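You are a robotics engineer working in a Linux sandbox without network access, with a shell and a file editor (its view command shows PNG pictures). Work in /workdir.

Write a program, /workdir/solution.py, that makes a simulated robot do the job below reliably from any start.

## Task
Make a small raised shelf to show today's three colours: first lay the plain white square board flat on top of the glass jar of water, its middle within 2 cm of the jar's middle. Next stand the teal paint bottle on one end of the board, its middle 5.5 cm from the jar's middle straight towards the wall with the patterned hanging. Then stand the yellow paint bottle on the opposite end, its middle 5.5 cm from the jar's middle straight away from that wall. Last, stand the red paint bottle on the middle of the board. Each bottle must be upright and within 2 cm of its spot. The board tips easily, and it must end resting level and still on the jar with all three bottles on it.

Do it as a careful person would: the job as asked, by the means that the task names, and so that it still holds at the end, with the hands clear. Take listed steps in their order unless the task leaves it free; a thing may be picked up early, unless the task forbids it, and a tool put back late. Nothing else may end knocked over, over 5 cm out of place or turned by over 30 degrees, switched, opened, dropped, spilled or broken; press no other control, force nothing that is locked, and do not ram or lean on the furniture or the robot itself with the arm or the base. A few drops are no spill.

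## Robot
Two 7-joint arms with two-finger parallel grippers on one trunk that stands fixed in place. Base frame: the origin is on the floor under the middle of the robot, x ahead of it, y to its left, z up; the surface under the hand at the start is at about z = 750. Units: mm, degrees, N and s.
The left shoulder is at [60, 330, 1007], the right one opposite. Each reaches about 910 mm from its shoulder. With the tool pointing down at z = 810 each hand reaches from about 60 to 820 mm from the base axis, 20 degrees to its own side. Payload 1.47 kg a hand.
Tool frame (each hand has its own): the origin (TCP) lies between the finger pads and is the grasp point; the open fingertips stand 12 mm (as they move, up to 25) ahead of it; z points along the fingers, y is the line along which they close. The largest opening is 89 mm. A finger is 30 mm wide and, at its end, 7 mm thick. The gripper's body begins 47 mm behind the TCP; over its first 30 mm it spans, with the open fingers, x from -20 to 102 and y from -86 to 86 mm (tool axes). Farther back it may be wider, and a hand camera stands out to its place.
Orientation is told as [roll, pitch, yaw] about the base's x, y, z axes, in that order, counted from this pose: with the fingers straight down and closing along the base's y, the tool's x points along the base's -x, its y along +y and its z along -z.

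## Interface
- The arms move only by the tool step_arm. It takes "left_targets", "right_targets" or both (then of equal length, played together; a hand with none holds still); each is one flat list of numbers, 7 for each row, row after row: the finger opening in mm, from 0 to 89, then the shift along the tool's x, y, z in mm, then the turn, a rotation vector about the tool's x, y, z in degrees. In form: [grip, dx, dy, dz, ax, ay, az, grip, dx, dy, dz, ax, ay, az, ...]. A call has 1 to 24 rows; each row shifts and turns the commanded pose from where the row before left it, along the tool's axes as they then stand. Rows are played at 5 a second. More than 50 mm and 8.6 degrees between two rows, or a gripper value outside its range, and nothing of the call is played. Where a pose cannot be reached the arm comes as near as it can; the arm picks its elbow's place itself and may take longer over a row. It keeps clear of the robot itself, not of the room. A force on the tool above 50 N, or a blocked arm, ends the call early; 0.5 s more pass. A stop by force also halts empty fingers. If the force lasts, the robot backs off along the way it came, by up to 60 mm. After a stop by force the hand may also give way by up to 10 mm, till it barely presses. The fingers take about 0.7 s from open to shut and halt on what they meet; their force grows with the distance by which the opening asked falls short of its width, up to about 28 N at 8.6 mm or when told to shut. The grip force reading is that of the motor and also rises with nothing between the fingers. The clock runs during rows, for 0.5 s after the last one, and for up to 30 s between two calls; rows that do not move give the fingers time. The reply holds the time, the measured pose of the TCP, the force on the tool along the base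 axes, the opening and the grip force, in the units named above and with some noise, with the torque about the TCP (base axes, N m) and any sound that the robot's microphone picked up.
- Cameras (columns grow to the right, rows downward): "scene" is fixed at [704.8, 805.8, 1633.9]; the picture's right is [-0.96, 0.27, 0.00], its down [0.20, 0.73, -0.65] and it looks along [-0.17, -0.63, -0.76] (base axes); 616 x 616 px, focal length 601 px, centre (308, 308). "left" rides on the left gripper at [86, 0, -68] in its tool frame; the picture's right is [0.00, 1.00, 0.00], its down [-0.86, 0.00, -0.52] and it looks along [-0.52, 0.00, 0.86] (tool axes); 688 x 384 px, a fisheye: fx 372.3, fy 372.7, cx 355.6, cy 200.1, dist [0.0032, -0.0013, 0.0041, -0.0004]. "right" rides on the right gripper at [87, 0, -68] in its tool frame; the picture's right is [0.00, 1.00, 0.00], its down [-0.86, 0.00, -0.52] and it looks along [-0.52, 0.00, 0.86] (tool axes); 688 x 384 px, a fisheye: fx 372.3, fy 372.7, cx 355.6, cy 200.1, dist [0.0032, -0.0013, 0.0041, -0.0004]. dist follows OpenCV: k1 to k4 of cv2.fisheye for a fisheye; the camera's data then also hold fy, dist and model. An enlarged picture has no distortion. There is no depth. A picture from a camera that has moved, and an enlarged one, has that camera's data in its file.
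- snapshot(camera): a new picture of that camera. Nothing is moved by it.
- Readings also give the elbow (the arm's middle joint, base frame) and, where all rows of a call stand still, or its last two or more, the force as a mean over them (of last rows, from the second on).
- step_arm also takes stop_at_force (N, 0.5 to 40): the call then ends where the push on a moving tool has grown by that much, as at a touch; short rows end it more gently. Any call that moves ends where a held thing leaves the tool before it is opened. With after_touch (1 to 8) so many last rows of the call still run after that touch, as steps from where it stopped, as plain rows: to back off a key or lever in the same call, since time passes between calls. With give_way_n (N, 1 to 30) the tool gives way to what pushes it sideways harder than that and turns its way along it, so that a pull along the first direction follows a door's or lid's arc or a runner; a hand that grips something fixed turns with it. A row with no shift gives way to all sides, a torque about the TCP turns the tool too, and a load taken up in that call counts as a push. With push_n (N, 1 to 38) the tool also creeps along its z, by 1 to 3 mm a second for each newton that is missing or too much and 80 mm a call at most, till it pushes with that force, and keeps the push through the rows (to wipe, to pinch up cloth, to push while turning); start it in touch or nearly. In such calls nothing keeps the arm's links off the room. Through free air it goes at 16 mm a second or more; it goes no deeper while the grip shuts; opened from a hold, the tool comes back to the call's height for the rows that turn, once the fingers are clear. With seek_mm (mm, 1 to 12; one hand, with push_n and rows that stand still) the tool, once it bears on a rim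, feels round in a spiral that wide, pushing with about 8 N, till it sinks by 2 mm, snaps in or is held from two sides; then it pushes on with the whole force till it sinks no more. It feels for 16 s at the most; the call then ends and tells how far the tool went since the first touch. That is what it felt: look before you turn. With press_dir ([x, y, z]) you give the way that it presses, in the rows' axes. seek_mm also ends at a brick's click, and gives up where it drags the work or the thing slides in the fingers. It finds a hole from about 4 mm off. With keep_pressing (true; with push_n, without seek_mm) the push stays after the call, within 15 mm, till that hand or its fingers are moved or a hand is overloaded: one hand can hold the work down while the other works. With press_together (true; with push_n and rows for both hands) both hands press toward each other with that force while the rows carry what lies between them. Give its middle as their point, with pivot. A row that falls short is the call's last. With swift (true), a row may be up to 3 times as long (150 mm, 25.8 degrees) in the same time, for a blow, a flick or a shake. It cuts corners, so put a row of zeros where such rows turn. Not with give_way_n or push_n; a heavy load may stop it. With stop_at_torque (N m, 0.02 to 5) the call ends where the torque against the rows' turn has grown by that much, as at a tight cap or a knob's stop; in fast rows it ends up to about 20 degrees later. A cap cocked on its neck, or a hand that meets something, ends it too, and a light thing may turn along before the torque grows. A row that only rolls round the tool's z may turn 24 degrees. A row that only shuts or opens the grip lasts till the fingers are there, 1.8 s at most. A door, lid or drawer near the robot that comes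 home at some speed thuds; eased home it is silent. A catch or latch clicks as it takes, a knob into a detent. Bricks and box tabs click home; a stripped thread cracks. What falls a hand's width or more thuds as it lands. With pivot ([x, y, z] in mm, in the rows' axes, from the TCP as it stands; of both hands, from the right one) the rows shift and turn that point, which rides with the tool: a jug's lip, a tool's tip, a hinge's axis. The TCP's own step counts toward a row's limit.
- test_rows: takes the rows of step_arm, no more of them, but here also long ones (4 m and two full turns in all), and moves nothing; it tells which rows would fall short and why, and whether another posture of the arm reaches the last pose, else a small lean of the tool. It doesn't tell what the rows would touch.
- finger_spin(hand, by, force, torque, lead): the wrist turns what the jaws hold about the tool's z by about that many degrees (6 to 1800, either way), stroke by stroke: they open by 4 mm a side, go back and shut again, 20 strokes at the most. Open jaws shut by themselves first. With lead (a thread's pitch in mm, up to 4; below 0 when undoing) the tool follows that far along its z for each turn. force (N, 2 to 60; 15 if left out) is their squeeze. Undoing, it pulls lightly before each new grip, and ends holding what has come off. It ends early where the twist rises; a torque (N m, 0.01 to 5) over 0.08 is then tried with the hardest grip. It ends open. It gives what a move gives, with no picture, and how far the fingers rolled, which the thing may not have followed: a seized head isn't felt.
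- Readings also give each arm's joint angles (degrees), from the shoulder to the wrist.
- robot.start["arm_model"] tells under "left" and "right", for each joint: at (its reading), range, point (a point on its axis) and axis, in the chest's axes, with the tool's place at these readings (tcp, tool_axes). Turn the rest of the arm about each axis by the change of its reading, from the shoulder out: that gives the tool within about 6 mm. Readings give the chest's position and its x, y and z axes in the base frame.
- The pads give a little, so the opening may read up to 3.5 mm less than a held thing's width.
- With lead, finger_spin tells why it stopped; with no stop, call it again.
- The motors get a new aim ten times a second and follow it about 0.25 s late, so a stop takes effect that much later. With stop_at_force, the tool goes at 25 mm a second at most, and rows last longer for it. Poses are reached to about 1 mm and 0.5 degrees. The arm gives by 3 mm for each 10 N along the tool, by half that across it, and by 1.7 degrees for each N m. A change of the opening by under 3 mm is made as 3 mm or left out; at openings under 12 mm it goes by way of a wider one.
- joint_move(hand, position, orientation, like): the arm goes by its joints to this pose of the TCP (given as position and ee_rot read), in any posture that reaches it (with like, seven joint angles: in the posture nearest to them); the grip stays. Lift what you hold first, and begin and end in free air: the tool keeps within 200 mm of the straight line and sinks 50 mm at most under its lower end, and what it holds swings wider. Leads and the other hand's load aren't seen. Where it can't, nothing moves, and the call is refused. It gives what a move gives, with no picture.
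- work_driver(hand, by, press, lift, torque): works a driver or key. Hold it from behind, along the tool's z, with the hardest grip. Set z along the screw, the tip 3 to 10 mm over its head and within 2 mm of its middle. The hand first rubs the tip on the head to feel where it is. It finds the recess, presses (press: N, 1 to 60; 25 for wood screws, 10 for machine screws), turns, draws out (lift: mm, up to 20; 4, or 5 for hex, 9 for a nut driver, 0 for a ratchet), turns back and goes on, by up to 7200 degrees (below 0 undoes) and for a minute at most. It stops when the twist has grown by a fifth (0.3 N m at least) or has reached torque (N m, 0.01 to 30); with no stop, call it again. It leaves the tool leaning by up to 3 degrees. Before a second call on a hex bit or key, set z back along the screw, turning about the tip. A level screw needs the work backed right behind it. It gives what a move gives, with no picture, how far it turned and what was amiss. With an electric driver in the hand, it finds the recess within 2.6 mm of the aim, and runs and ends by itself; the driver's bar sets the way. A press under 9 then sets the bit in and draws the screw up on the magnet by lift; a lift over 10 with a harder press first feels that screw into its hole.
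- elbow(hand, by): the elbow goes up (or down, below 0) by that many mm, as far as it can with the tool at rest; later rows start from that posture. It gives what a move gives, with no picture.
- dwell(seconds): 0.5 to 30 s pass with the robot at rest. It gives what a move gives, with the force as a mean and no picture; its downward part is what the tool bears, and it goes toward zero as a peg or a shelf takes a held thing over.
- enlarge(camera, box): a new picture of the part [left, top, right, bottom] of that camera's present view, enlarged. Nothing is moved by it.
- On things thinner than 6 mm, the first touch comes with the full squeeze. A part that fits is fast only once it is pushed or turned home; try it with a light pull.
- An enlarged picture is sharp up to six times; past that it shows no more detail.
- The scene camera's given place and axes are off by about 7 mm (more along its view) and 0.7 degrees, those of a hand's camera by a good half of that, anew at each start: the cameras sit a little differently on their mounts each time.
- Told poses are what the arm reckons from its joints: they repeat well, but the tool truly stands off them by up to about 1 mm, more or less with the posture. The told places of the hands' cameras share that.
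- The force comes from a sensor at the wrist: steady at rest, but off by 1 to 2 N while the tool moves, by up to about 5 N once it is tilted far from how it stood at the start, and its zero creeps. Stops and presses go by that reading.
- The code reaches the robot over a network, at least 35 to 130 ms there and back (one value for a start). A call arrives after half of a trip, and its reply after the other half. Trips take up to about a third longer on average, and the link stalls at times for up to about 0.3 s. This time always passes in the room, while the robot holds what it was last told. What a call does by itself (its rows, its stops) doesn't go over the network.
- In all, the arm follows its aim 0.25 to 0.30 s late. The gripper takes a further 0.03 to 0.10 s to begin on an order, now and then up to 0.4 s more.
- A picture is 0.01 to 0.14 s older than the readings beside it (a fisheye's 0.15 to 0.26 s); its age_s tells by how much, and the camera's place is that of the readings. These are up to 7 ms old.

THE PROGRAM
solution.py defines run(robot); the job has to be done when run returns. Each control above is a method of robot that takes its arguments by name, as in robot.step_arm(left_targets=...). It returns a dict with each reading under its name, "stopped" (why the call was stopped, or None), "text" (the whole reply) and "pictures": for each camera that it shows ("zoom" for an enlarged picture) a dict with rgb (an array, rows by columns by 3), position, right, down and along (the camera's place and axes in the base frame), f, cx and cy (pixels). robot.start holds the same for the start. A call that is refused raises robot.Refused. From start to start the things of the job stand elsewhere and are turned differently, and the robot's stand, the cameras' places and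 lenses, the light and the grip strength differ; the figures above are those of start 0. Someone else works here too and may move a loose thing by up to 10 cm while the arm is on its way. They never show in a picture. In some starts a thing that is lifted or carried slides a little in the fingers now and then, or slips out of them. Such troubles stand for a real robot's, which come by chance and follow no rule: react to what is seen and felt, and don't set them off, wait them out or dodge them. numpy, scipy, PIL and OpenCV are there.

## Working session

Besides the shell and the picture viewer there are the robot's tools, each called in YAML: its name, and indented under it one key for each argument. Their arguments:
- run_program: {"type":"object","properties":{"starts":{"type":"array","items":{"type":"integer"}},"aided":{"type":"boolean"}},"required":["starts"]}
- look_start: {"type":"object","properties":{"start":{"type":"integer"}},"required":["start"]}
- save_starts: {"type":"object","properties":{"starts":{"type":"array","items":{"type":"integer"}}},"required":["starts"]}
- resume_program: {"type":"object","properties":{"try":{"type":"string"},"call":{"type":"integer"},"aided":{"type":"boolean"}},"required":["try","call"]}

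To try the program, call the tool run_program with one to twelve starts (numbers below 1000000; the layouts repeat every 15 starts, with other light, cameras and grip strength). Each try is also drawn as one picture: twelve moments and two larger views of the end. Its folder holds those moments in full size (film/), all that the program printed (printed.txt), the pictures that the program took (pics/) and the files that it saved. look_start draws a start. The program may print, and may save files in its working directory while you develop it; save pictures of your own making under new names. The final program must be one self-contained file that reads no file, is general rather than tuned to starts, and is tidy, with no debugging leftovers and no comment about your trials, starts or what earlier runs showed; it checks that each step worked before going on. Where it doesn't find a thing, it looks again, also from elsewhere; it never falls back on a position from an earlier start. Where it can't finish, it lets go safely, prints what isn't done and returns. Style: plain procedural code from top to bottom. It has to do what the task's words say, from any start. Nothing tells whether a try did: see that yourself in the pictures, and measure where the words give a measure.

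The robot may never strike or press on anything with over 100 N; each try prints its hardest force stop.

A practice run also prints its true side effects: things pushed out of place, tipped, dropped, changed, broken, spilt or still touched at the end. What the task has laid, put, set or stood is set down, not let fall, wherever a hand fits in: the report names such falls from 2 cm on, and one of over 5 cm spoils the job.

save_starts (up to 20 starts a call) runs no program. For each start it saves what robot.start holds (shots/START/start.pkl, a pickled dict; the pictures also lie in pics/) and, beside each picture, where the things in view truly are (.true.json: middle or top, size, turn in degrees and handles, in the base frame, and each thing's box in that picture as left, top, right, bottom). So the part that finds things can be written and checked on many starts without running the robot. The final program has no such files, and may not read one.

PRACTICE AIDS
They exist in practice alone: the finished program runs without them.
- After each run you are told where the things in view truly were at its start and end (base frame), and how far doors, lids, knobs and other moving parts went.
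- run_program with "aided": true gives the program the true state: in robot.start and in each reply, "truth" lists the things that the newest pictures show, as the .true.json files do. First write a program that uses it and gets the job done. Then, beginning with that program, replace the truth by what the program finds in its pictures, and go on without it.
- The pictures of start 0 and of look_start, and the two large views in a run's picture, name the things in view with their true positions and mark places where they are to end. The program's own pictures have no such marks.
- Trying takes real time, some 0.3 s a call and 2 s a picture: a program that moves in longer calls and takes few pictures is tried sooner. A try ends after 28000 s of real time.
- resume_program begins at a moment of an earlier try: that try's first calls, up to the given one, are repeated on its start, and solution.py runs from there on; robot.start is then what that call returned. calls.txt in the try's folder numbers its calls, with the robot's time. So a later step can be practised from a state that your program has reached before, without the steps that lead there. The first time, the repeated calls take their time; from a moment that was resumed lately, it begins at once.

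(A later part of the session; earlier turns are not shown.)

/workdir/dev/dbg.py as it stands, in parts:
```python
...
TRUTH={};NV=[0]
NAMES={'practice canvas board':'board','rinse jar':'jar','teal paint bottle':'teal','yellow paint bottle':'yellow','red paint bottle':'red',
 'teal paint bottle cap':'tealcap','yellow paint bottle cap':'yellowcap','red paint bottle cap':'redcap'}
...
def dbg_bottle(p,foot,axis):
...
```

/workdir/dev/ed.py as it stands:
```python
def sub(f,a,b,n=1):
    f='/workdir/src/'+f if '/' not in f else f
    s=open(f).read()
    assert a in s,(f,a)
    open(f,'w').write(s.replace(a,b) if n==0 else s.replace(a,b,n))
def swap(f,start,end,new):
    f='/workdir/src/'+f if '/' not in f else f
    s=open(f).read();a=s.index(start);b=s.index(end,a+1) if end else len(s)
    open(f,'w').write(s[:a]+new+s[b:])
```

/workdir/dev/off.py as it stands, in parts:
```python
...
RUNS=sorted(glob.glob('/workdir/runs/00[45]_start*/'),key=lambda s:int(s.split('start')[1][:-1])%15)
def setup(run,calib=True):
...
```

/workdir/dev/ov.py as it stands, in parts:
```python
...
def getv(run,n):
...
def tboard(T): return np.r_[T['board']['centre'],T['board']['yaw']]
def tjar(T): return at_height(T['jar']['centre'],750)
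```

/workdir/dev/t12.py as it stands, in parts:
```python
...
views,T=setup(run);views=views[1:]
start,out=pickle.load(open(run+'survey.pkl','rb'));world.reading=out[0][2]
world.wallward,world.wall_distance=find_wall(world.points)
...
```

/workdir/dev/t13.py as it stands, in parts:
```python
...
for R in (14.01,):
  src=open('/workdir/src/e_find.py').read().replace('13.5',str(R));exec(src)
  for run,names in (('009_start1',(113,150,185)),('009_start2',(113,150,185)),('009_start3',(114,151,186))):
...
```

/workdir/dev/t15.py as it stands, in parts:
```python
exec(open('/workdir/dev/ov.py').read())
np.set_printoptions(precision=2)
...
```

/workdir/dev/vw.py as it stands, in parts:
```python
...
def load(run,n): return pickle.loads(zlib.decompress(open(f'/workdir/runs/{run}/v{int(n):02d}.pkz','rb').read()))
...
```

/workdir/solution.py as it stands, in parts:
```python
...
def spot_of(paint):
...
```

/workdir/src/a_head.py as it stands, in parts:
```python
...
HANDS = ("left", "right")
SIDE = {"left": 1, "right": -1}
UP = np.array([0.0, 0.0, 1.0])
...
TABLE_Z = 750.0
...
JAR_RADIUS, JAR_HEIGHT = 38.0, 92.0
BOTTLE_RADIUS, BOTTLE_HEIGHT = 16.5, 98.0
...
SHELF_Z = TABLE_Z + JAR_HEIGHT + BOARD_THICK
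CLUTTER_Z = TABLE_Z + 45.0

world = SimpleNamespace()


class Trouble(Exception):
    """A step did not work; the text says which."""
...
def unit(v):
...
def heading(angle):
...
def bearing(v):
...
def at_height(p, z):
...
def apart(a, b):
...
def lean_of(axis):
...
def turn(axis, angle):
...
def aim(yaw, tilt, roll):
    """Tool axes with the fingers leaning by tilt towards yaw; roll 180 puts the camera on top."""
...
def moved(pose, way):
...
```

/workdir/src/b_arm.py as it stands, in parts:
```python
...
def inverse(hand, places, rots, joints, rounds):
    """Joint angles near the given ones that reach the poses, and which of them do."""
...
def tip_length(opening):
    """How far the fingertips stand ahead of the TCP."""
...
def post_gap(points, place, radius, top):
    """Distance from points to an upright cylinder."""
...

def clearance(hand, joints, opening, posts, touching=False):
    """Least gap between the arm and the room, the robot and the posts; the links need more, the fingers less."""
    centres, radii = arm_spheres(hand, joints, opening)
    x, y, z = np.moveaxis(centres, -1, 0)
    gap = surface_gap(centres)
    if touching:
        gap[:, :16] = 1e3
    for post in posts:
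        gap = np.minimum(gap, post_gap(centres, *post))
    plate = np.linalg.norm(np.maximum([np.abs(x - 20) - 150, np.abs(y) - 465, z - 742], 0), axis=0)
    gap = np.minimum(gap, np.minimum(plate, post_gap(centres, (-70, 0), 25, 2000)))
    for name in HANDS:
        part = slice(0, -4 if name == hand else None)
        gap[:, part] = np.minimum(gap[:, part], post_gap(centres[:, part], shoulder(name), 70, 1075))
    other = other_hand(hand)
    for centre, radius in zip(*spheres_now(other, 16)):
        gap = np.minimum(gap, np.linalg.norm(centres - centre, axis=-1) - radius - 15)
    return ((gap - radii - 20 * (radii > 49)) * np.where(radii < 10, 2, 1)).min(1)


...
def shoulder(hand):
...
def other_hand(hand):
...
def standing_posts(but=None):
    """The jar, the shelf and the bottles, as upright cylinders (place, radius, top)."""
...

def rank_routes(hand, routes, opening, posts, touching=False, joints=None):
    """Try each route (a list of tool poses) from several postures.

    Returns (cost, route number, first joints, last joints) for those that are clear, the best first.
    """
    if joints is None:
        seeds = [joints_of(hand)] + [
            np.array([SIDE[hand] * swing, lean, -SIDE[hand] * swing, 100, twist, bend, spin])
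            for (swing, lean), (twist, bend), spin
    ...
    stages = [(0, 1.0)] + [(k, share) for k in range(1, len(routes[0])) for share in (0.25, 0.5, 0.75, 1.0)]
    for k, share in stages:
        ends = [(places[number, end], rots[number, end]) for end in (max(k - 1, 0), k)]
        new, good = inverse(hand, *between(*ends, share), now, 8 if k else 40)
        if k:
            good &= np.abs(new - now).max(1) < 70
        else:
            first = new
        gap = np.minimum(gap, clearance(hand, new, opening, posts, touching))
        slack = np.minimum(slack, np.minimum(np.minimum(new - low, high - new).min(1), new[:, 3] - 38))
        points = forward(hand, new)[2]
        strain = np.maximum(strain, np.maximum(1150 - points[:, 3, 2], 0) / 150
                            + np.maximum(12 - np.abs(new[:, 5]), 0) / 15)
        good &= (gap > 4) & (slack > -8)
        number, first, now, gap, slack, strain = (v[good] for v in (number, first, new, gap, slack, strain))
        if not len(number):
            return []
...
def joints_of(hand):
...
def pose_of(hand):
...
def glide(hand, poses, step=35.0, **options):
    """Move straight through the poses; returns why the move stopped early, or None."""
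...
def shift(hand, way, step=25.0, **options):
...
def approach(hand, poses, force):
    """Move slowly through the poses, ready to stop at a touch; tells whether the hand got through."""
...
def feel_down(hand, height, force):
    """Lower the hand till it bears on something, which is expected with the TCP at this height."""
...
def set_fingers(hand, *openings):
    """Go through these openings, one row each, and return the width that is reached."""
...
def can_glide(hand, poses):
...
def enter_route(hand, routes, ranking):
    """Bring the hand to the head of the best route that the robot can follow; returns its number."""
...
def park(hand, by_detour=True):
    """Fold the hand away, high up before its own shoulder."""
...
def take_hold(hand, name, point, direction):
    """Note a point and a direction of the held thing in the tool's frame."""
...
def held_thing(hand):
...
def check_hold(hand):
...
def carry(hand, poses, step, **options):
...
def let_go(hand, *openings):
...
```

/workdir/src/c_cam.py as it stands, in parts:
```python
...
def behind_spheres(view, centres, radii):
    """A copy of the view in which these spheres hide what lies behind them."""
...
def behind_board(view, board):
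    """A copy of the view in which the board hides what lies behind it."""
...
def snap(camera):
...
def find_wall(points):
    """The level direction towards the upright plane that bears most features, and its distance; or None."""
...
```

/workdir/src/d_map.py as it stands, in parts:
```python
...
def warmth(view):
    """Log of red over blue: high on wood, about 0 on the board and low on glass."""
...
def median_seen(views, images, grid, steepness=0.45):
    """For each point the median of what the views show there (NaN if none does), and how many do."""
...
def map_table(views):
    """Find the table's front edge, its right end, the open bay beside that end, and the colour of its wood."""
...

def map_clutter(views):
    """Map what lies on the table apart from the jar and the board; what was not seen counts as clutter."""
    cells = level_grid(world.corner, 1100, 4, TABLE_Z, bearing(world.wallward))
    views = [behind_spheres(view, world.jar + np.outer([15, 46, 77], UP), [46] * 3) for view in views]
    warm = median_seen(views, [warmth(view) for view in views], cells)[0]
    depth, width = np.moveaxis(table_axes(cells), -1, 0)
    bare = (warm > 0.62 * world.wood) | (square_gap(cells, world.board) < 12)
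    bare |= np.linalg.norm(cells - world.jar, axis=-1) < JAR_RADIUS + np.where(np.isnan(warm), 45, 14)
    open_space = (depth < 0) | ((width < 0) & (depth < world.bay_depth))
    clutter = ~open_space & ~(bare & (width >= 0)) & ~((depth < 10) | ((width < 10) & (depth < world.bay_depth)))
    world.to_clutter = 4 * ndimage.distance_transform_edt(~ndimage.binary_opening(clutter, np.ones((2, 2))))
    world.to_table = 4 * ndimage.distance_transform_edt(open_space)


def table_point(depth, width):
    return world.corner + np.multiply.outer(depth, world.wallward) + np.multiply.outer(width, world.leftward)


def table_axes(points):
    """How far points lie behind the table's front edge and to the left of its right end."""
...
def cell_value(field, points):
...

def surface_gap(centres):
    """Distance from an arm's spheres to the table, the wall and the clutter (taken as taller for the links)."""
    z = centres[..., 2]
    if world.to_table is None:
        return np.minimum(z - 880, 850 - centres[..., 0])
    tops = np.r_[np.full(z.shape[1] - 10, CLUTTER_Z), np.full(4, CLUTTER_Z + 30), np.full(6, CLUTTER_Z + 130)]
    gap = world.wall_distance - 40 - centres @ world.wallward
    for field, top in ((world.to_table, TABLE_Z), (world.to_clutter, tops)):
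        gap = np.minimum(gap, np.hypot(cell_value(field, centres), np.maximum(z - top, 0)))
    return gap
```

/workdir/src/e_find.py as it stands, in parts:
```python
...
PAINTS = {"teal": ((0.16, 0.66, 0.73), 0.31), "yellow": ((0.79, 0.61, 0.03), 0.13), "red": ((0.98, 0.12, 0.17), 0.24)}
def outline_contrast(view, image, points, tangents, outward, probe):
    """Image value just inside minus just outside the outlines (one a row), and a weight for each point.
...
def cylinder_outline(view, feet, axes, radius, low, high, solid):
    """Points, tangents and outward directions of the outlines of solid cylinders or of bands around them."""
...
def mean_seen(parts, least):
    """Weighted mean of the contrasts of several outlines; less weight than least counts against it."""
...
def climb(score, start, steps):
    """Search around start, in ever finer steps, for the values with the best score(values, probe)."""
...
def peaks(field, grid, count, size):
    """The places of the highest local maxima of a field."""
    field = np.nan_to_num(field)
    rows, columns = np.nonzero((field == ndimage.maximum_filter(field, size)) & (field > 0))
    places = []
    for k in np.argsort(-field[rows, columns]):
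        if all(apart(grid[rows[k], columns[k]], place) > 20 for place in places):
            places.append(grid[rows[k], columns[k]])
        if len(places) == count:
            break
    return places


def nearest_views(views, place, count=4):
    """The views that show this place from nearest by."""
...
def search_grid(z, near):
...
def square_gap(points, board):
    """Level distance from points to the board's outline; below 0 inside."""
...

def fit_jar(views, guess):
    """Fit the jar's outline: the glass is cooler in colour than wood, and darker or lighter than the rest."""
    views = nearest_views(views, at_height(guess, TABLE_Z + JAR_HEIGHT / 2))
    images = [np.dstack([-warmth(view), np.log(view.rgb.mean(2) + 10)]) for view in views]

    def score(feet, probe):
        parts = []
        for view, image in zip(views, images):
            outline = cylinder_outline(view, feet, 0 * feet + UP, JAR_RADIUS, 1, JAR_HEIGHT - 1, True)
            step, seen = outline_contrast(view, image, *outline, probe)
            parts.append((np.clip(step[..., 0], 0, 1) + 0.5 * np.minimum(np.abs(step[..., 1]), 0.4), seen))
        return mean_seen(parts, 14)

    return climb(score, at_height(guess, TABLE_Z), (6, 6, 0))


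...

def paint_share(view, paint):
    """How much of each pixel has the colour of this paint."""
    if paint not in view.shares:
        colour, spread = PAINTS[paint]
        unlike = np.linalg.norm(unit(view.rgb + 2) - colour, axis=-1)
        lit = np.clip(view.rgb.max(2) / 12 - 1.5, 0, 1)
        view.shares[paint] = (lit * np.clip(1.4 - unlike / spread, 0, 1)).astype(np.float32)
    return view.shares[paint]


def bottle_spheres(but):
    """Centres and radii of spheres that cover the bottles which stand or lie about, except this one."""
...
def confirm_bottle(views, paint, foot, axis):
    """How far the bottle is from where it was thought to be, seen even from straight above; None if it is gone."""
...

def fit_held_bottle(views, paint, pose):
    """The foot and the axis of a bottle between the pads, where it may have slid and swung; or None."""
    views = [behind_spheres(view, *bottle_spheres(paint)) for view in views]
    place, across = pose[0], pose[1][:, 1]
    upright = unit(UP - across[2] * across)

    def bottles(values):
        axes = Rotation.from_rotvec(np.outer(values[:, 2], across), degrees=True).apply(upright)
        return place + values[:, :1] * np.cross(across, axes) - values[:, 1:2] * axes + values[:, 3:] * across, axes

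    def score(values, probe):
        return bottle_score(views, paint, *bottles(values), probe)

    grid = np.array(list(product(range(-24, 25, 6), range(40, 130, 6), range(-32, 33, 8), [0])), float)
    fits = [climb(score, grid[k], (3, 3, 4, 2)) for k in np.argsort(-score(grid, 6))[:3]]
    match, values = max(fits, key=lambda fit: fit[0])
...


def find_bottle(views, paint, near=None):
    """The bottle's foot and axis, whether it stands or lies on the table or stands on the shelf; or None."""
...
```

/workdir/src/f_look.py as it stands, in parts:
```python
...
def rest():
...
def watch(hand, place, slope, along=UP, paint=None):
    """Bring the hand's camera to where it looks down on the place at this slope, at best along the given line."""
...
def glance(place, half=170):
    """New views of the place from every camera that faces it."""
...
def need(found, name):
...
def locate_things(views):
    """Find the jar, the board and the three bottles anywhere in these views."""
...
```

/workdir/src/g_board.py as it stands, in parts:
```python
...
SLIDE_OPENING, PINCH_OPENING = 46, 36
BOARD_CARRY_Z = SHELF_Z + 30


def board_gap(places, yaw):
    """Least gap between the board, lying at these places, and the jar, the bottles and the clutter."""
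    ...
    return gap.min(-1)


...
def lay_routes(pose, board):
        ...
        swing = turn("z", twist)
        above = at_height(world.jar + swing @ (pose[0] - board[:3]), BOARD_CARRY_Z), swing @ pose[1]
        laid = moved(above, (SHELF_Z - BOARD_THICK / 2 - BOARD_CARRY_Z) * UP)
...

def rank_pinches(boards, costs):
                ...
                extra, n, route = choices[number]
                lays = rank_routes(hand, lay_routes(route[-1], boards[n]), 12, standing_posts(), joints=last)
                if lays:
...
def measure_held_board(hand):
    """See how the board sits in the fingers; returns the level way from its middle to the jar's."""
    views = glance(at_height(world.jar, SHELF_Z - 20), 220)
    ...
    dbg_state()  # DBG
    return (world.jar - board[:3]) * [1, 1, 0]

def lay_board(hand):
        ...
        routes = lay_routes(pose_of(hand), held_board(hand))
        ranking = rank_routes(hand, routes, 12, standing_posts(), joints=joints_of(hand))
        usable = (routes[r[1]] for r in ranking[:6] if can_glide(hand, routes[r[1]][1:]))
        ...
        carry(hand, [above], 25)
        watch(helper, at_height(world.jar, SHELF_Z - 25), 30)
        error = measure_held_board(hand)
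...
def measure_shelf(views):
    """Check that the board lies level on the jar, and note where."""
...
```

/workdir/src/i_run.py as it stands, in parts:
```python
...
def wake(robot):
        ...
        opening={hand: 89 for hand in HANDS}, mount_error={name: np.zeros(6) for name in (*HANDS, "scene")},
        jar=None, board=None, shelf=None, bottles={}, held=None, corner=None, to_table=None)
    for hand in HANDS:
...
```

```bash
cd /workdir && cp -r src src_v1 && python3 - <<'EOF'
exec(open('/workdir/dev/ed.py').read())
# ---- arm model: height of the clutter as a parameter
sub('b_arm.py','''def clearance(hand, joints, opening, posts, touching=False):
    """Least gap between the arm and the room, the robot and the posts; the links need more, the fingers less."""''',
'''def clearance(hand, joints, opening, posts, touching=False, clutter_z=CLUTTER_Z):
    """Least gap between the arm and the room, the robot and the posts; the links need more, the fingers less."""''')
sub('b_arm.py','gap = surface_gap(centres)','gap = surface_gap(centres, clutter_z)')
sub('b_arm.py','def rank_routes(hand, routes, opening, posts, touching=False, joints=None):','def rank_routes(hand, routes, opening, posts, joints=None, **allowance):')
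sub('b_arm.py','clearance(hand, new, opening, posts, touching)','clearance(hand, new, opening, posts, **allowance)')
sub('d_map.py','def surface_gap(centres):','def surface_gap(centres, clutter_z):')
sub('d_map.py','tops = np.r_[np.full(z.shape[1] - 10, CLUTTER_Z), np.full(4, CLUTTER_Z + 30), np.full(6, CLUTTER_Z + 130)]','tops = clutter_z + np.repeat([0, 30, 130], [z.shape[1] - 10, 4, 6])')
sub('a_head.py','CLUTTER_Z = TABLE_Z + 45.0','CANVAS_Z, CLUTTER_Z = TABLE_Z + 15.0, TABLE_Z + 45.0')
sub('g_board.py','standing_posts(), joints=last)','standing_posts(), last)')
sub('g_board.py','standing_posts(), joints=joints_of(hand))','standing_posts(), joints_of(hand))')

# ---- on-table test
sub('d_map.py','''

def map_clutter(views):''','''

def off_table(points, margin=0):
    """Which points lie before the table's front edge or over the bay, these being moved in by the margin."""
    depth, width = np.moveaxis(table_axes(points), -1, 0)
    return (depth < margin) | ((width < margin) & (depth < world.bay_depth))


def map_clutter(views):''')
swap('d_map.py','''    views = [behind_spheres(view, world.jar +''','''

def table_point''','''    centres = np.vstack([world.jar + np.outer([15, 46, 77], UP), bottle_spheres(None)[0]])
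    views = [behind_spheres(view, centres, np.where(np.arange(len(centres)) < 3, 46, 24)) for view in views]
    warm = median_seen(views, [warmth(view) for view in views], cells)[0]
    bare = (warm > 0.62 * world.wood) | (square_gap(cells, world.board) < 12)
    for place, radius, top in standing_posts():
        bare |= post_gap(cells, place, radius, top) < np.where(np.isnan(warm), 45, 14)
    clutter = ~off_table(cells, 10) & ~(bare & (table_axes(cells)[..., 1] >= 0))
    world.to_clutter = 4 * ndimage.distance_transform_edt(~ndimage.binary_opening(clutter, np.ones((2, 2))))
    world.to_table = 4 * ndimage.distance_transform_edt(off_table(cells))
''')
sub('d_map.py','apart from the jar and the board;','apart from the things of the job;')

# ---- finders
sub('e_find.py','''    """The places of the highest local maxima of a field."""
    field = np.nan_to_num(field)
''','''    """The places of the highest local maxima of a field over the table."""
    field = np.nan_to_num(field) * ~off_table(grid, -25)
''')
swap('e_find.py','def fit_jar','def paint_share','''def jar_score(views):
    """A score for places of the jar: the glass is cooler in colour than wood, and darker or lighter than the rest."""
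    images = [np.dstack([-warmth(view), np.log(view.rgb.mean(2) + 10)]) for view in views]

    def score(feet, probe):
        parts = []
        for view, image in zip(views, images):
            outline = cylinder_outline(view, feet, 0 * feet + UP, JAR_RADIUS, 1, JAR_HEIGHT - 1, True)
            step, seen = outline_contrast(view, image, *outline, probe)
            parts.append((np.clip(step[..., 0], 0, 1) + 0.5 * np.minimum(np.abs(step[..., 1]), 0.4), seen))
        return mean_seen(parts, 14)

    return score


def find_jar(views, near=None):
    """The middle of the jar's foot, or None; it takes less to confirm it where it was last seen."""
    grid = search_grid(TABLE_Z, near)[::2, ::2]
    rough, field = jar_score(views), np.zeros(grid.shape[:2])
    for row, on_table in enumerate(~off_table(grid)):
        if on_table.any():
            field[row, on_table] = rough(grid[row, on_table], 7)
    best = (0.6, None)
    for place in peaks(field, grid, 6, 5):
        score, foot = climb(jar_score(nearest_views(views, place + JAR_HEIGHT / 2 * UP)), place, (6, 6, 0))
        print('   jar?', round(score, 2), foot[:2])  # DBG
        score += 0.25 * (world.jar is not None and apart(foot, world.jar) < 10)
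        best = max(best, (score, foot), key=lambda fit: fit[0])
    print('jar', round(best[0], 2))  # DBG
    return best[1]


''')
EOF
cat > dev/t17.py <<'EOF'
exec(open('/workdir/dev/ov.py').read())
L=[]
def print(*a): L.append(a)
def rep(tag,f,j,t):
    c=[(float(a[1]),a[2]) for a in L if a[0]=='   jar?'];L.clear()
    builtins.print(tag,None if f is None else (f-j)[:2],'true',max([s for s,p in c if apart(p,j)<12]+[0]),'other',max([s for s,p in c if apart(p,j)>=12]+[0]),round(time.time()-t,1))
if sys.argv[1]=='s':
  for run in RUNS[::1]:
    views,T=setup(run);views=views[1:];start,out=pickle.load(open(run+'survey.pkl','rb'));world.reading=out[0][2]
    world.wallward,world.wall_distance=find_wall(world.points);map_table(views);t=time.time()
    rep(run[-8:],find_jar(views),at_height(T['rinse jar']['centre'],750),t)
else:
  for run in sorted(glob.glob('/workdir/runs/009*')+glob.glob('/workdir/runs/010*')):
    run=run.split('/')[-1]
    for n in range(1,6):
        vs,T=getv(run,n);j=tjar(T);b=tboard(T);t=time.time();world.jar=None
        rep(f'{run} {n} {b[2]}',find_jar([behind_board(v,b) for v in vs],j+[43,-61,0]),j,t)
EOF
export OMP_NUM_THREADS=1; (python3 dev/t17.py s > /tmp/a0 &  python3 dev/t17.py g > /tmp/a1; wait); cat /tmp/a0 /tmp/a1
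```

```text
_start0/ [-2.6 -0.6] true 0.95 other 0.44 10.3
start16/ [-1.  0.] true 0.95 other 0.5 9.7
start17/ [1.5 0.4] true 0.97 other 0.45 10.6
start18/ [1.  0.9] true 0.86 other 0.49 9.4
start19/ [-0.9 -1.6] true 0.86 other 0.53 9.5
start20/ [0. 1.] true 1.03 other 0.66 11.9
start21/ [ 0.  -0.9] true 0.91 other 0.47 10.5
start22/ [-0.5 -0.1] true 0.92 other 0.47 9.7
start23/ [-1.6 -1.1] true 1.11 other 0.74 12.4
start24/ [-3.  0.] true 0.99 other 0.68 12.2
start25/ [-1.4  0.5] true 0.86 other 0.42 8.8
start26/ [0.5 0.4] true 0.98 other 0.5 9.3
start27/ [-2.5 -1.1] true 1.04 other 0.49 9.5
start14/ [-2.4 -0.5] true 0.96 other 0.74 12.4
009_start1 1 752.0 [0.6 0.6] true 1.1 other 0.48 0.5
009_start1 2 752.0 [ 1.5 -1.2] true 1.1 other 0.32 0.6
009_start1 3 752.0 [ 1.5 -1.2] true 0.87 other 0.42 0.5
009_start1 4 875.0 [ 1.5 -0.6] true 0.98 other 0.32 0.8
009_start1 5 844.0 [ 1.5 -1.2] true 1.16 other 0.36 0.8
009_start2 1 752.0 None true 0.44 other 0.41 0.6
009_start2 2 752.0 [ 0.  -0.6] true 1.05 other 0.28 0.7
009_start2 3 752.0 [1.7 2.1] true 1.09 other 0.38 0.6
009_start2 4 875.0 [ 0.6 -0.6] true 0.97 other 0.45 1.0
009_start2 5 844.0 [ 0. -3.] true 1.17 other 0.34 0.9
009_start3 1 752.0 None true 0.54 other 0.18 0.6
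009_start3 2 752.0 [-1.4 -3.5] true 1.01 other 0.38 0.7
009_start3 3 752.0 [-2.6 -1.5] true 0.76 other 0.38 0.6
009_start3 4 877.0 [-2.3 -0.6] true 0.9 other 0.3 0.9
009_start3 5 844.0 [-2.7  0.1] true 1.02 other 0.35 0.8
010_start10 1 752.0 None true 0 other 0.14 0.6
010_start10 2 752.0 [0.6 0. ] true 0.95 other 0.32 0.6
010_start10 3 752.0 [0.6 0.7] true 0.73 other 0.43 0.6
010_start10 4 877.0 [ 0.  -0.9] true 0.84 other 0.43 0.8
010_start10 5 844.0 [-1.2  0. ] true 0.77 other 0.44 0.7
010_start4 1 752.0 [-1.1 -2.6] true 0.89 other 0.62 0.5
010_start4 2 752.0 None true 0.4 other 0.3 0.5
010_start4 3 752.0 None true 0.4 other 0.39 0.5
010_start4 4 752.0 None true 0.4 other 0.38 0.6
010_start4 5 752.0 None true 0.41 other 0.37 0.6
010_start5 1 752.0 None true 0 other 0.38 0.7
010_start5 2 752.0 None true 0.39 other 0.41 0.7
010_start5 3 752.0 None true 0 other 0.19 0.7
010_start5 4 875.0 [-0.6  0.6] true 0.96 other 0.41 1.0
010_start5 5 844.0 [-0.5  0.3] true 0.99 other 0.44 0.8
010_start6 1 752.0 [-2.1 -3. ] true 1.04 other 0.38 0.6
010_start6 2 752.0 [-1.4 -2.9] true 1.1 other 0.26 0.6
010_start6 3 752.0 [-1.1 -2.6] true 1.1 other 0.55 0.5
010_start6 4 875.0 [-1.1 -0.6] true 0.76 other 0.39 0.9
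010_start6 5 844.0 [-1.2 -3. ] true 0.71 other 0.41 0.9
010_start7 1 752.0 None true 0 other 0.27 0.6
010_start7 2 752.0 [0.9 1.2] true 1.08 other 0.4 0.6
010_start7 3 752.0 [1.5 1.2] true 1.09 other 0.28 0.6
010_start7 4 875.0 [0.9 0. ] true 0.99 other 0.36 0.8
010_start7 5 752.0 [0.9 0. ] true 1.1 other 0.45 0.6
010_start9 1 752.0 None true 0 other 0.12 0.4
010_start9 2 752.0 [0.  1.5] true 1.04 other 0.39 0.6
010_start9 3 752.0 None true 0 other 0.41 0.6
010_start9 4 876.0 [-0.6  0.9] true 0.74 other 0.25 0.8
010_start9 5 844.0 [-0.5  1.5] true 0.68 other 0.4 0.5
```

```bash
cd /workdir && cat > src/h_bottle.py <<'EOF'
# ---------------------------------------------------------------- the bottles

BOTTLE_OPENING, RELEASE_OPENING = 62, 42
LYING_Z = TABLE_Z + BOTTLE_RADIUS
# Grips on a standing bottle: the height on it, how far ahead of the TCP the pads take it, and a cost.
GRIPS = [(54, 5, 0.0), (62, 14, 0.6), (94, 6, 2.5)]
# A bottle that has slid to the very fingertips hangs this far below the TCP.
LONGEST_HANG = 125.0


def standing_grips(hand, foot):
    """Grips on a standing bottle, as (kind, tilt, cost, tool pose)."""
    grips = []
    for (height, ahead, cost), tilt, side in product(GRIPS, (25, 40, 55, 70), range(-75, 76, 15)):
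        rot = aim(bearing(foot - shoulder(hand)) + side, tilt, 180)
        grips.append((height, tilt, cost, (foot + height * UP - ahead * rot[:, 2], rot)))
    return grips


def lying_grips(foot, axis):
    """Grips across a lying bottle, rolled round it and tilted along it, as (kind, tilt, cost, tool pose)."""
    grips = []
    for roll, tilt, camera in product((0, -20, 20), (-55, -40, -25, -10, 10, 25, 40, 55), (0, 180)):
        rolling = Rotation.from_rotvec(roll * axis, degrees=True).as_matrix()
        rot, down = rolling @ aim(bearing(-axis), tilt, camera), rolling @ -UP
        corner = 15 * rot[:, 0] * np.sign(rot[:, 0] @ down)
        tips = foot + (50 - (corner @ axis) * min(abs(tilt) / 40, 1)) * axis + (9 - abs(roll) / 4 - corner @ down) * down
        grips.append((roll, tilt, abs(roll) / 10, (tips - tip_length(33) * rot[:, 2], rot)))
    return grips


def pick_route(paint, grip):
    """The poses over the bottle, before it, at it and with it lifted clear of what stands near."""
    foot, axis = world.bottles[paint]
    near = [top for place, radius, top in standing_posts(paint) if apart(place, foot) < radius + 150]
    lifted = max(near + [foot[2] + 40]) + (LONGEST_HANG if axis[2] > 0.7 else 80)
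    before = moved(grip, -55 * grip[1][:, 2])
    hover = at_height(before[0] - 25 * grip[1][:, 2], foot[2] + 80 + 90 * axis[2]), grip[1]
    return [hover, before, grip, (at_height(grip[0], max(lifted, grip[0][2] + 60)), grip[1])]


def resting_pose(pose, foot, axis, spot, twist=0.0):
    """The tool pose that stands a bottle, held like this, on the spot and turned by twist; at LYING_Z, lays it."""
    if spot[2] == LYING_Z:
        normal = unit(np.cross(axis, pose[1][:, 1]))
        foot, axis = foot + BOTTLE_HEIGHT / 2 * axis, -normal * np.sign(normal @ pose[1][:, 2])
    righting = Rotation.from_rotvec(unit(np.cross(axis, UP)) * lean_of(axis), degrees=True).as_matrix()
    swing = turn("z", twist) @ righting
    return spot + swing @ (pose[0] - foot), swing @ pose[1]


def rank_sets(hand, pose, foot, axis, spot, paint, joints):
    """Ways to carry the bottle from this pose to the spot, to set it down and to draw back, as (cost, route).

    The way over the table top is preferred to one across the open bay. A bottle that is
    laid should point its cap at the shoulder, since it is then easy to stand up.
    """
    depth, width = table_axes(spot)
    vias = [(foot + spot) / 2]
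    if table_axes(foot)[1] < 0 and depth < world.bay_depth + 60:
        vias = np.linspace(table_point(world.bay_depth + 60, max(width, 90)), vias[0], 3)
    twists, outward = range(-165, 166, 15), unit(at_height(spot - shoulder(hand), 0))
    for number, via in enumerate(vias):
        line = np.vstack([np.linspace(foot, via, 20), np.linspace(via, spot, 20)])
        tops = [top for place, radius, top in standing_posts(paint)
                if np.linalg.norm((line - place)[:, :2], axis=1).min() < radius + 45]
        height = max(tops + [CLUTTER_Z + 20]) + LONGEST_HANG + 5
        routes, costs = [], []
        for twist in twists:
            passing = resting_pose(pose, foot, axis, at_height(via, spot[2]), twist / 2)
            rested = resting_pose(pose, foot, axis, spot, twist)
            back = moved(rested, -55 * rested[1][:, 2])
            routes.append([pose, *((at_height(place, height), rot) for place, rot in (passing, rested)),
                           rested, back, moved(back, 70 * UP)])
            costs.append(number + 3 * (spot[2] == LYING_Z) * (1 + rested[1] @ pose[1].T @ axis @ outward))
        ranking = rank_routes(hand, routes, RELEASE_OPENING, standing_posts(paint), joints, touching=True)
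        if ranking:
            return sorted([(r[0] + costs[r[1]], routes[r[1]]) for r in ranking], key=lambda way: way[0])
    return []


def set_route(hand, paint, spot):
    """The best way to the spot that the hand can follow with the bottle that it holds; or None."""
    ways = rank_sets(hand, pose_of(hand), *held_thing(hand), spot, paint, joints_of(hand))
    return next((route for _, route in ways[:6] if can_glide(hand, route[1:])), None)


def rank_picks(paint):
    """Ways to pick the bottle up, the best first; grips of a kind that has missed it cost more."""
    foot, axis = world.bottles[paint]
    stands, picks = lean_of(axis) < 45, []
    opening, clutter_z = (BOTTLE_OPENING, CLUTTER_Z) if stands else (48, CANVAS_Z + 5)
    for hand in HANDS:
        grips = standing_grips(hand, foot) if stands else lying_grips(foot, axis)
        routes, taken = [pick_route(paint, grip[3]) for grip in grips], []
        for cost, number, first, last in rank_routes(hand, routes, opening, standing_posts(paint),
                                                     touching=True, clutter_z=clutter_z):
            kind, tilt, extra, _ = grips[number]
            alike = [joints for other, joints in taken if other == (kind, tilt)]
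            if len(alike) < 3 and all(np.abs(first - joints).max() > 40 for joints in alike):
                taken.append(((kind, tilt), first))
                picks.append(SimpleNamespace(
                    cost=cost + extra + 2 * world.misses.count((paint, kind)), hand=hand, kind=kind,
                    opening=opening, route=routes[number], first=first, last=last))
    return sorted(picks, key=lambda pick: pick.cost)


def best_pick(paint, picks, spot):
    """The pick that leads on best to the spot; or None."""
    (foot, axis), least, best = world.bottles[paint], np.inf, None
    for pick in picks:
        if pick.cost + 1 > least:
            break
        grip, lifted = pick.route[2:]
        ways = rank_sets(pick.hand, lifted, foot + lifted[0] - grip[0], axis, spot, paint, pick.last)
        if ways and pick.cost + ways[0][0] < least:
            least, best = pick.cost + ways[0][0], pick
    if best: print('plan', paint, best.hand, best.kind, round(lean_of(-best.route[2][1][:, 2])), round(least, 1), spot)  # DBG
    return best


def seek_bottle(hand, paint):
    """Look aslant at where the bottle was, and find it near there."""
    place = world.bottles[paint][0] + 40 * UP
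    watch(hand, place, 45, paint=paint)
    world.bottles[paint] = need(find_bottle(glance(place, 220), paint, place), paint + " bottle")
    dbg_state()  # DBG


def reach_bottle(paint, pick):
    """Follow the route to the bottle, correcting it by sight, and grip; tells whether the fingers hold it."""
    hand, (foot, axis) = pick.hand, world.bottles[paint]
    for pose in pick.route[1:3]:
        rest()
        error = confirm_bottle([snap(hand)], paint, foot, axis)
        if error is None:
            return False
        world.bottles[paint] = foot + error, axis
        dbg_state()  # DBG
        if not approach(hand, [moved(pose, error)], 4):
            if np.linalg.norm(pose_of(hand)[0] - pick.route[2][0] - error) > 5:
                return False
            shift(hand, 1.5 * UP)
    return 22 < set_fingers(hand, pick.opening - 12, 0, 0, 0) < 35


def pick_bottle(paint, pick):
    """Grip the bottle and lift it, or find it anew; tells whether the hand holds it."""
    hand, (hover, before, grip, lifted) = pick.hand, pick.route
    set_fingers(hand, pick.opening)
    need(enter_route(hand, [pick.route], [(0, 0, pick.first, None)]), f"way to the {paint} bottle")
    if not reach_bottle(paint, pick):
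        print('miss', world.reading[hand + "_width"])  # DBG
        set_fingers(hand, 45, pick.opening)
        if np.linalg.norm(pose_of(hand)[0] - grip[0]) < 45:
            world.misses.append((paint, pick.kind))
            shift(hand, before[0] - grip[0], 15)
        glide(hand, [moved(hover, 40 * UP)], 15)
        seek_bottle(hand, paint)
        return False
    print('grip', world.reading[hand + "_width"], world.reading["clock"])  # DBG
    take_hold(hand, paint + " bottle", *world.bottles.pop(paint))
    carry(hand, [moved(pose_of(hand), lifted[0] - grip[0])], 25)
    return True


def measure_held_bottle(hand, paint):
    """See how the bottle sits in the fingers, if need be from other sides; returns the views."""
    for slope in (None, 35, 10):
        foot, axis = held_thing(hand)
        middle = foot + BOTTLE_HEIGHT / 2 * axis
        if slope:
            watch(other_hand(hand), middle, slope)
        views = glance(middle, 220)
        check_hold(hand)
        bottle = fit_held_bottle(views, paint, pose_of(hand), axis)
        if bottle is not None:
            dbg_bottle(paint, *bottle)  # DBG
            take_hold(hand, paint + " bottle", *bottle)
            return views
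    raise Trouble(f"the {paint} bottle can't be seen in the hand")


def lower_bottle(hand, paint, spot):
    """Straighten the held bottle by sight and lower it till the spot bears it; returns the poses for drawing back."""
    for _ in range(6):
        views = measure_held_bottle(hand, paint)
        if spot[2] == SHELF_Z:
            measure_shelf(views)
        now = pose_of(hand)
        rested = resting_pose(now, *held_thing(hand), spot)
        level = at_height(rested[0], max(now[0][2], rested[0][2] + 10)), rested[1]
        back = moved(rested, -55 * rested[1][:, 2])
        route = [now, level, rested, back, moved(back, 70 * UP)]
        if not rank_routes(hand, [route], RELEASE_OPENING - 4, standing_posts(), joints_of(hand), touching=True):
            raise Trouble(f"there is no room to set the {paint} bottle down as it is held")
        glide(hand, [level, moved(rested, 10 * UP)], 10, stop_at_force=2.5)
        check_hold(hand)
        swing = np.degrees(Rotation.from_matrix(now[1].T @ rested[1]).magnitude())
        if now[0][2] < rested[0][2] + 20 and apart(now[0], rested[0]) < 9 and swing < 6:
            landed = feel_down(hand, rested[0][2], 1)
            check_hold(hand)
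            if landed:
                return route[3:]
    raise Trouble(f"the {paint} bottle did not come to rest")


def inspect_shelf(hand):
    """Look across the row, and note where the board and the bottles on it are."""
    middle = at_height(world.jar, SHELF_Z + 30)
    watch(hand, middle, 25, world.leftward)
    views = glance(middle, 220)
    measure_shelf(views)
    for paint, (foot, _) in world.bottles.items():
        if foot[2] > CLUTTER_Z:
            world.bottles[paint] = need(find_bottle(views, paint, foot), paint + " bottle")
    dbg_state()  # DBG


def set_bottle(hand, paint, spot):
    """Carry the held bottle to the spot, set it down, let go and see how it has come to rest."""
    helper = other_hand(hand)
    carry(hand, need(set_route(hand, paint, spot), f"way with the {paint} bottle")[1:3], 35)
    watch(helper, spot + 65 * UP, 22, pose_of(hand)[1][:, 1])
    way_back = lower_bottle(hand, paint, spot)
    world.bottles[paint] = held_thing(hand)
    let_go(hand, *world.reading[hand + "_width"] + np.array([5, 9, 13]))
    glide(hand, way_back, 15)
    park(hand)
    if spot[2] == SHELF_Z:
        inspect_shelf(helper)
    else:
        seek_bottle(helper, paint)
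    park(helper)


def table_spots(paint, start):
    """Spots on the bare table, well clear of the edges and of other things: for standing, then for lying."""
    places = table_point(*np.mgrid[110:450:40, 110:600:40].reshape(2, -1))
    free = (cell_value(world.to_clutter, places) > 55) & (np.linalg.norm((places - start)[:, :2], axis=1) > 60)
    for place, radius, _ in standing_posts(paint):
        free &= post_gap(places, place, radius, 2000) > 70
    handy = sorted(places[free], key=lambda place: apart(place, start) + 2 * apart(place, (400, 0)))[:15:3]
    return handy + [at_height(place, LYING_Z) for place in handy]


def place_bottle(paint):
    """One step towards having the bottle on the shelf; by way of the table if it lies or is out of reach."""
    foot, axis = world.bottles[paint]
    picks = rank_picks(paint)
    for spot in [aim_of(paint)] * int(lean_of(axis) < 45) + table_spots(paint, foot):
        pick = best_pick(paint, picks, spot)
        if pick:
            if pick_bottle(paint, pick):
                set_bottle(pick.hand, paint, spot)
            return
    raise Trouble(f"no hand can move the {paint} bottle")


EOF
python3 - <<'EOF'
exec(open('/workdir/dev/ed.py').read())
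sub('a_head.py','''
world = SimpleNamespace()
''','''
# How far from the jar's middle, towards the wall, each thing belongs.
SPOTS = {"board": 0.0, "teal": 55.0, "yellow": -55.0, "red": 0.0}
# The teal bottle stands alone at first. These few millimetres keep the board well from tipping then.
LEEWAY = {"board": -5.0, "teal": -7.0, "yellow": -1.0, "red": -4.0}

world = SimpleNamespace()
''')
sub('g_board.py','''def board_gap(''','''def spot_of(name):
    return at_height(world.jar + SPOTS[name] * world.wallward, SHELF_Z)


def aim_of(name):
    return spot_of(name) + LEEWAY[name] * world.wallward


def board_gap(''')
sub('g_board.py','above = at_height(world.jar + swing','above = at_height(aim_of("board") + swing')
sub('g_board.py','return (world.jar - board[:3]) * [1, 1, 0]','return (aim_of("board") - board[:3]) * [1, 1, 0]')
sub('g_board.py',"returns the level way from its middle to the jar's.","returns the level way from its middle to its spot over the jar.")
sub('g_board.py','BOARD_CARRY_Z = SHELF_Z + 30','BOARD_CARRY_Z = SHELF_Z + 60')
sub('g_board.py','watch(helper, at_height(world.jar, SHELF_Z - 25), 30)','watch(helper, at_height(world.jar, SHELF_Z), 45)')
sub('i_run.py','held=None,','misses=[], held=None,')
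sub('e_find.py','''def fit_held_bottle(views, paint, pose):
    """The foot and the axis of a bottle between the pads, where it may have slid and swung; or None."""''','''def fit_held_bottle(views, paint, pose, axis):
    """The foot and the axis of a bottle between the pads, where it may have slid and swung from this axis; or None."""''')
sub('e_find.py','upright = unit(UP - across[2] * across)','middle = unit(axis - (axis @ across) * across)')
sub('e_find.py','.apply(upright)','.apply(middle)')
sub('e_find.py','product(range(-24, 25, 6), range(40, 130, 6)','product(range(-30, 31, 6), range(30, 130, 6)')
sub('e_find.py','''    place, across = pose[0], pose[1][:, 1]
    middle = unit(axis - (axis @ across) * across)''','''    place, across = pose[0], pose[1][:, 1]
    expected = unit(axis - (axis @ across) * across)''')
sub('e_find.py','.apply(middle)','.apply(expected)')
EOF
cat > dev/t18.py <<'EOF'
# random lying bottles: simulate the plan sequence
exec(open('/workdir/dev/off.py').read())
np.set_printoptions(precision=0,suppress=True,linewidth=200)
import builtins
def print(*a): pass
def dbg_state(): pass
def prep(i):
    run=RUNS[i];c=run+'prep.pkl'
    if os.path.exists(c): vars(world).update(pickle.load(open(c,'rb')))
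    else:
        views,T=setup(run);views=views[1:]
        start,out=pickle.load(open(run+'survey.pkl','rb'));world.reading=out[0][2]
        world.wallward,world.wall_distance=find_wall(world.points)
        map_table(views);locate_things(views)
        pickle.dump(vars(world),open(c,'wb'))
    world.misses=[]
    for h in HANDS:
        place = at_height(shoulder(h), 1090) + [290, 90 * SIDE[h], 0]
        routes = [[(place, aim(15 * SIDE[h], 10, roll))] for roll in (90, 135, 180, 225, 270)]
        world.reading[h+'_joint angles']=rank_routes(h,routes,89,[])[0][2]
    world.shelf=np.r_[at_height(world.jar,844),0]
def step(p):
    foot,axis=world.bottles[p];picks=rank_picks(p)
    for k,spot in enumerate([aim_of(p)]*int(lean_of(axis)<45)+table_spots(p,foot)):
        pick=best_pick(p,picks,spot)
        if pick:
            grip,lifted=pick.route[2:];f=foot+lifted[0]-grip[0]
            c,route=rank_sets(pick.hand,lifted,f,axis,spot,p,pick.last)[0];R=route[3][1]@lifted[1].T
            world.bottles[p]=route[3][0]+R@(f-lifted[0]),R@axis
            return f"{pick.hand[0]}({pick.kind},{lean_of(-grip[1][:,2]):.0f})->{k}{'SHELF' if spot[2]==SHELF_Z else 'lie' if spot[2]==LYING_Z else 'stand'} {pick.cost+c:.1f}"
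    return f'FAIL{len(picks)}'
if __name__=='__main__':
  rng=np.random.default_rng(int(sys.argv[2]))
  for i in map(int,sys.argv[3:]):
    prep(i);B=dict(world.bottles)
    for n in range(int(sys.argv[1])):
        p=list(PAINTS)[n%3];world.bottles=dict(B)
        for q in list(PAINTS)[:n%3]: world.bottles[q]=aim_of(q),UP
        while 1:
            yaw=rng.uniform(-180,180);ax=heading(yaw);foot=at_height(B[p][0],LYING_Z)+rng.uniform(0,25)*ax+heading(yaw+90)*rng.normal(0,12)
            if all(apart(foot+h*ax,f)>35 for q,(f,_) in world.bottles.items() if q!=p for h in (0,25,50,75,98)): break
        world.bottles[p]=foot,ax;t=time.time();s=[]
        mid=foot+49*ax-shoulder('right')
        for k in range(4):
            s.append(step(p))
            if 'SHELF' in s[-1] or 'FAIL' in s[-1]: break
        builtins.print(i,p,'r',round(np.hypot(*mid[:2])),'rel',round((yaw-bearing(mid)+180)%360-180),s,round(time.time()-t),flush=True)
EOF
export OMP_NUM_THREADS=1; (timeout 550 python3 dev/t18.py 6 0 9 12 > /tmp/a0 2>&1 &  timeout 550 python3 dev/t18.py 6 1 1 8 > /tmp/a1 2>&1; wait); cat /tmp/a0 /tmp/a1
```

```text
9 teal r 810 rel 46 ['r(-20,32)->5lie 8.2', 'r(0,10)->5lie 2.7', 'r(20,44)->0stand 10.7', 'l(54,25)->0SHELF 2.3'] 58
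9 yellow r 867 rel 40 ['FAIL0'] 0
9 red r 642 rel 160 ['r(-20,44)->0stand 9.2', 'l(62,25)->0SHELF 4.3'] 20
9 teal r 760 rel 125 ['r(0,40)->0stand 7.5', 'l(54,25)->0SHELF 2.3'] 11
9 yellow r 784 rel -108 ['r(20,44)->0stand 11.0', 'l(54,25)->0SHELF 2.3'] 9
9 red r 732 rel -63 ['r(20,22)->0stand 13.6', 'l(62,25)->0SHELF 4.3'] 14
12 teal r 811 rel 42 ['r(-20,32)->5lie 15.7', 'l(20,57)->5lie 12.0', 'r(0,40)->5lie 11.5', 'r(0,40)->5lie 10.1'] 37
12 yellow r 680 rel -178 ['r(-20,44)->0stand 12.7', 'l(54,40)->0SHELF 3.4'] 12
12 red r 689 rel 66 ['r(-20,32)->0stand 6.8', 'l(62,25)->0SHELF 5.4'] 16
12 teal r 768 rel 78 ['FAIL6'] 7
12 yellow r 817 rel 2 ['r(0,40)->5lie 11.2', 'l(0,55)->5lie 10.4', 'l(0,55)->5lie 11.7', 'l(0,55)->5lie 13.8'] 35
12 red r 722 rel -46 ['r(20,22)->0stand 13.2', 'l(62,25)->0SHELF 5.4'] 16
1 teal r 835 rel 1 ['r(0,40)->5lie 20.9', 'FAIL6'] 7
1 yellow r 684 rel 163 ['FAIL3'] 4
1 red r 641 rel 110 ['r(0,55)->0stand 11.9', 'r(94,55)->0SHELF 13.4'] 18
1 teal r 790 rel -59 ['FAIL0'] 0
1 yellow r 790 rel -13 ['r(0,40)->5lie 17.8', 'FAIL6'] 13
1 red r 650 rel -106 ['r(0,55)->0stand 13.1', 'r(94,55)->0SHELF 13.4'] 11
8 teal r 714 rel 165 ['r(0,55)->0stand 6.3', 'r(54,25)->0SHELF 2.4'] 8
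8 yellow r 829 rel -72 ['FAIL0'] 0
8 red r 664 rel -129 ['r(0,55)->0stand 5.1', 'r(62,25)->0SHELF 4.2'] 23
8 teal r 829 rel 37 ['r(-20,44)->5lie 10.9', 'l(0,55)->0stand 4.1', 'l(54,25)->0SHELF 2.2'] 23
8 yellow r 870 rel 14 ['FAIL0'] 0
8 red r 757 rel 52 ['r(-20,22)->5lie 7.4', 'l(0,25)->0stand 3.2', 'l(62,25)->0SHELF 4.3'] 43
```

```bash
cd /workdir && cat > dev/t19.py <<'EOF'
exec(open('/workdir/dev/t18.py').read().split("if __name__")[0])
prep(8)
builtins.print(world.arm_model['right']['range'])
rng=np.random.default_rng(0)
lo,hi=np.array(world.arm_model['right']['range']).T
for tilt in (0,10,20,30,40,50,60,70):
    rs=np.arange(660,960,5.);places=np.c_[60+rs,-330+0*rs,785+0*rs];rots=np.tile(aim(0,tilt,180),(len(rs),1,1))
    q,g=inverse('right',places,rots,np.tile([0,40,0,80,0,40,0.],(len(rs),1)),60)
    builtins.print(tilt,[rs[g&(q[:,3]>m)].max() for m in (45,38,30,25,20,0)],q[g][-1])
EOF
python3 dev/t19.py; grep -h -o "fall short.*" -r runs/*/calls.txt | head -3; sed -n 95,112p runs/010_start9/calls.txt | cut -c1-200
```

```text
[[-175.0, 175.0], [-116.0, 118.0], [-175.0, 175.0], [-3.0, 181.0], [-175.0, 175.0], [-95.0, 178.0], [-175.0, 175.0]]
0 [np.float64(710.0), np.float64(715.0), np.float64(720.0), np.float64(720.0), np.float64(725.0), np.float64(725.0)] [-0. 77.  0. 23. -0. 79.  0.]
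10 [np.float64(750.0), np.float64(760.0), np.float64(765.0), np.float64(765.0), np.float64(765.0), np.float64(765.0)] [ 0. 75.  0. 31. -0. 64.  0.]
20 [np.float64(790.0), np.float64(795.0), np.float64(800.0), np.float64(800.0), np.float64(805.0), np.float64(805.0)] [-0. 81.  0. 23. -0. 56.  0.]
30 [np.float64(820.0), np.float64(830.0), np.float64(835.0), np.float64(835.0), np.float64(835.0), np.float64(835.0)] [ 0. 80.  0. 30. -0. 40.  0.]
40 [np.float64(845.0), np.float64(850.0), np.float64(855.0), np.float64(860.0), np.float64(860.0), np.float64(860.0)] [ 0. 85.  0. 27. -0. 28.  0.]
50 [np.float64(860.0), np.float64(865.0), np.float64(870.0), np.float64(875.0), np.float64(875.0), np.float64(875.0)] [ 0. 89.  0. 26. -0. 15.  0.]
60 [np.float64(865.0), np.float64(870.0), np.float64(875.0), np.float64(875.0), np.float64(880.0), np.float64(880.0)] [ 0. 94.  0. 23. -0.  3.  0.]
70 [np.float64(855.0), np.float64(865.0), np.float64(870.0), np.float64(870.0), np.float64(870.0), np.float64(875.0)] [  0. 100.  -0.  19.   0. -10.  -0.]
95 185.9 s joint_move
96 186.0 s test_rows
97 187.2 s dwell
98 187.3 s snapshot
99 191.3 s step_arm
100 192.4 s dwell
101 192.5 s snapshot
102 195.8 s step_arm
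103 198.3 s step_arm
104 200.1 s step_arm
105 201.3 s dwell
106 203.3 s step_arm
107 205.8 s joint_move
108 208.6 s joint_move
109 209.8 s dwell
110 209.9 s snapshot
111 212.2 s joint_move
112 213.3 s dwell
```

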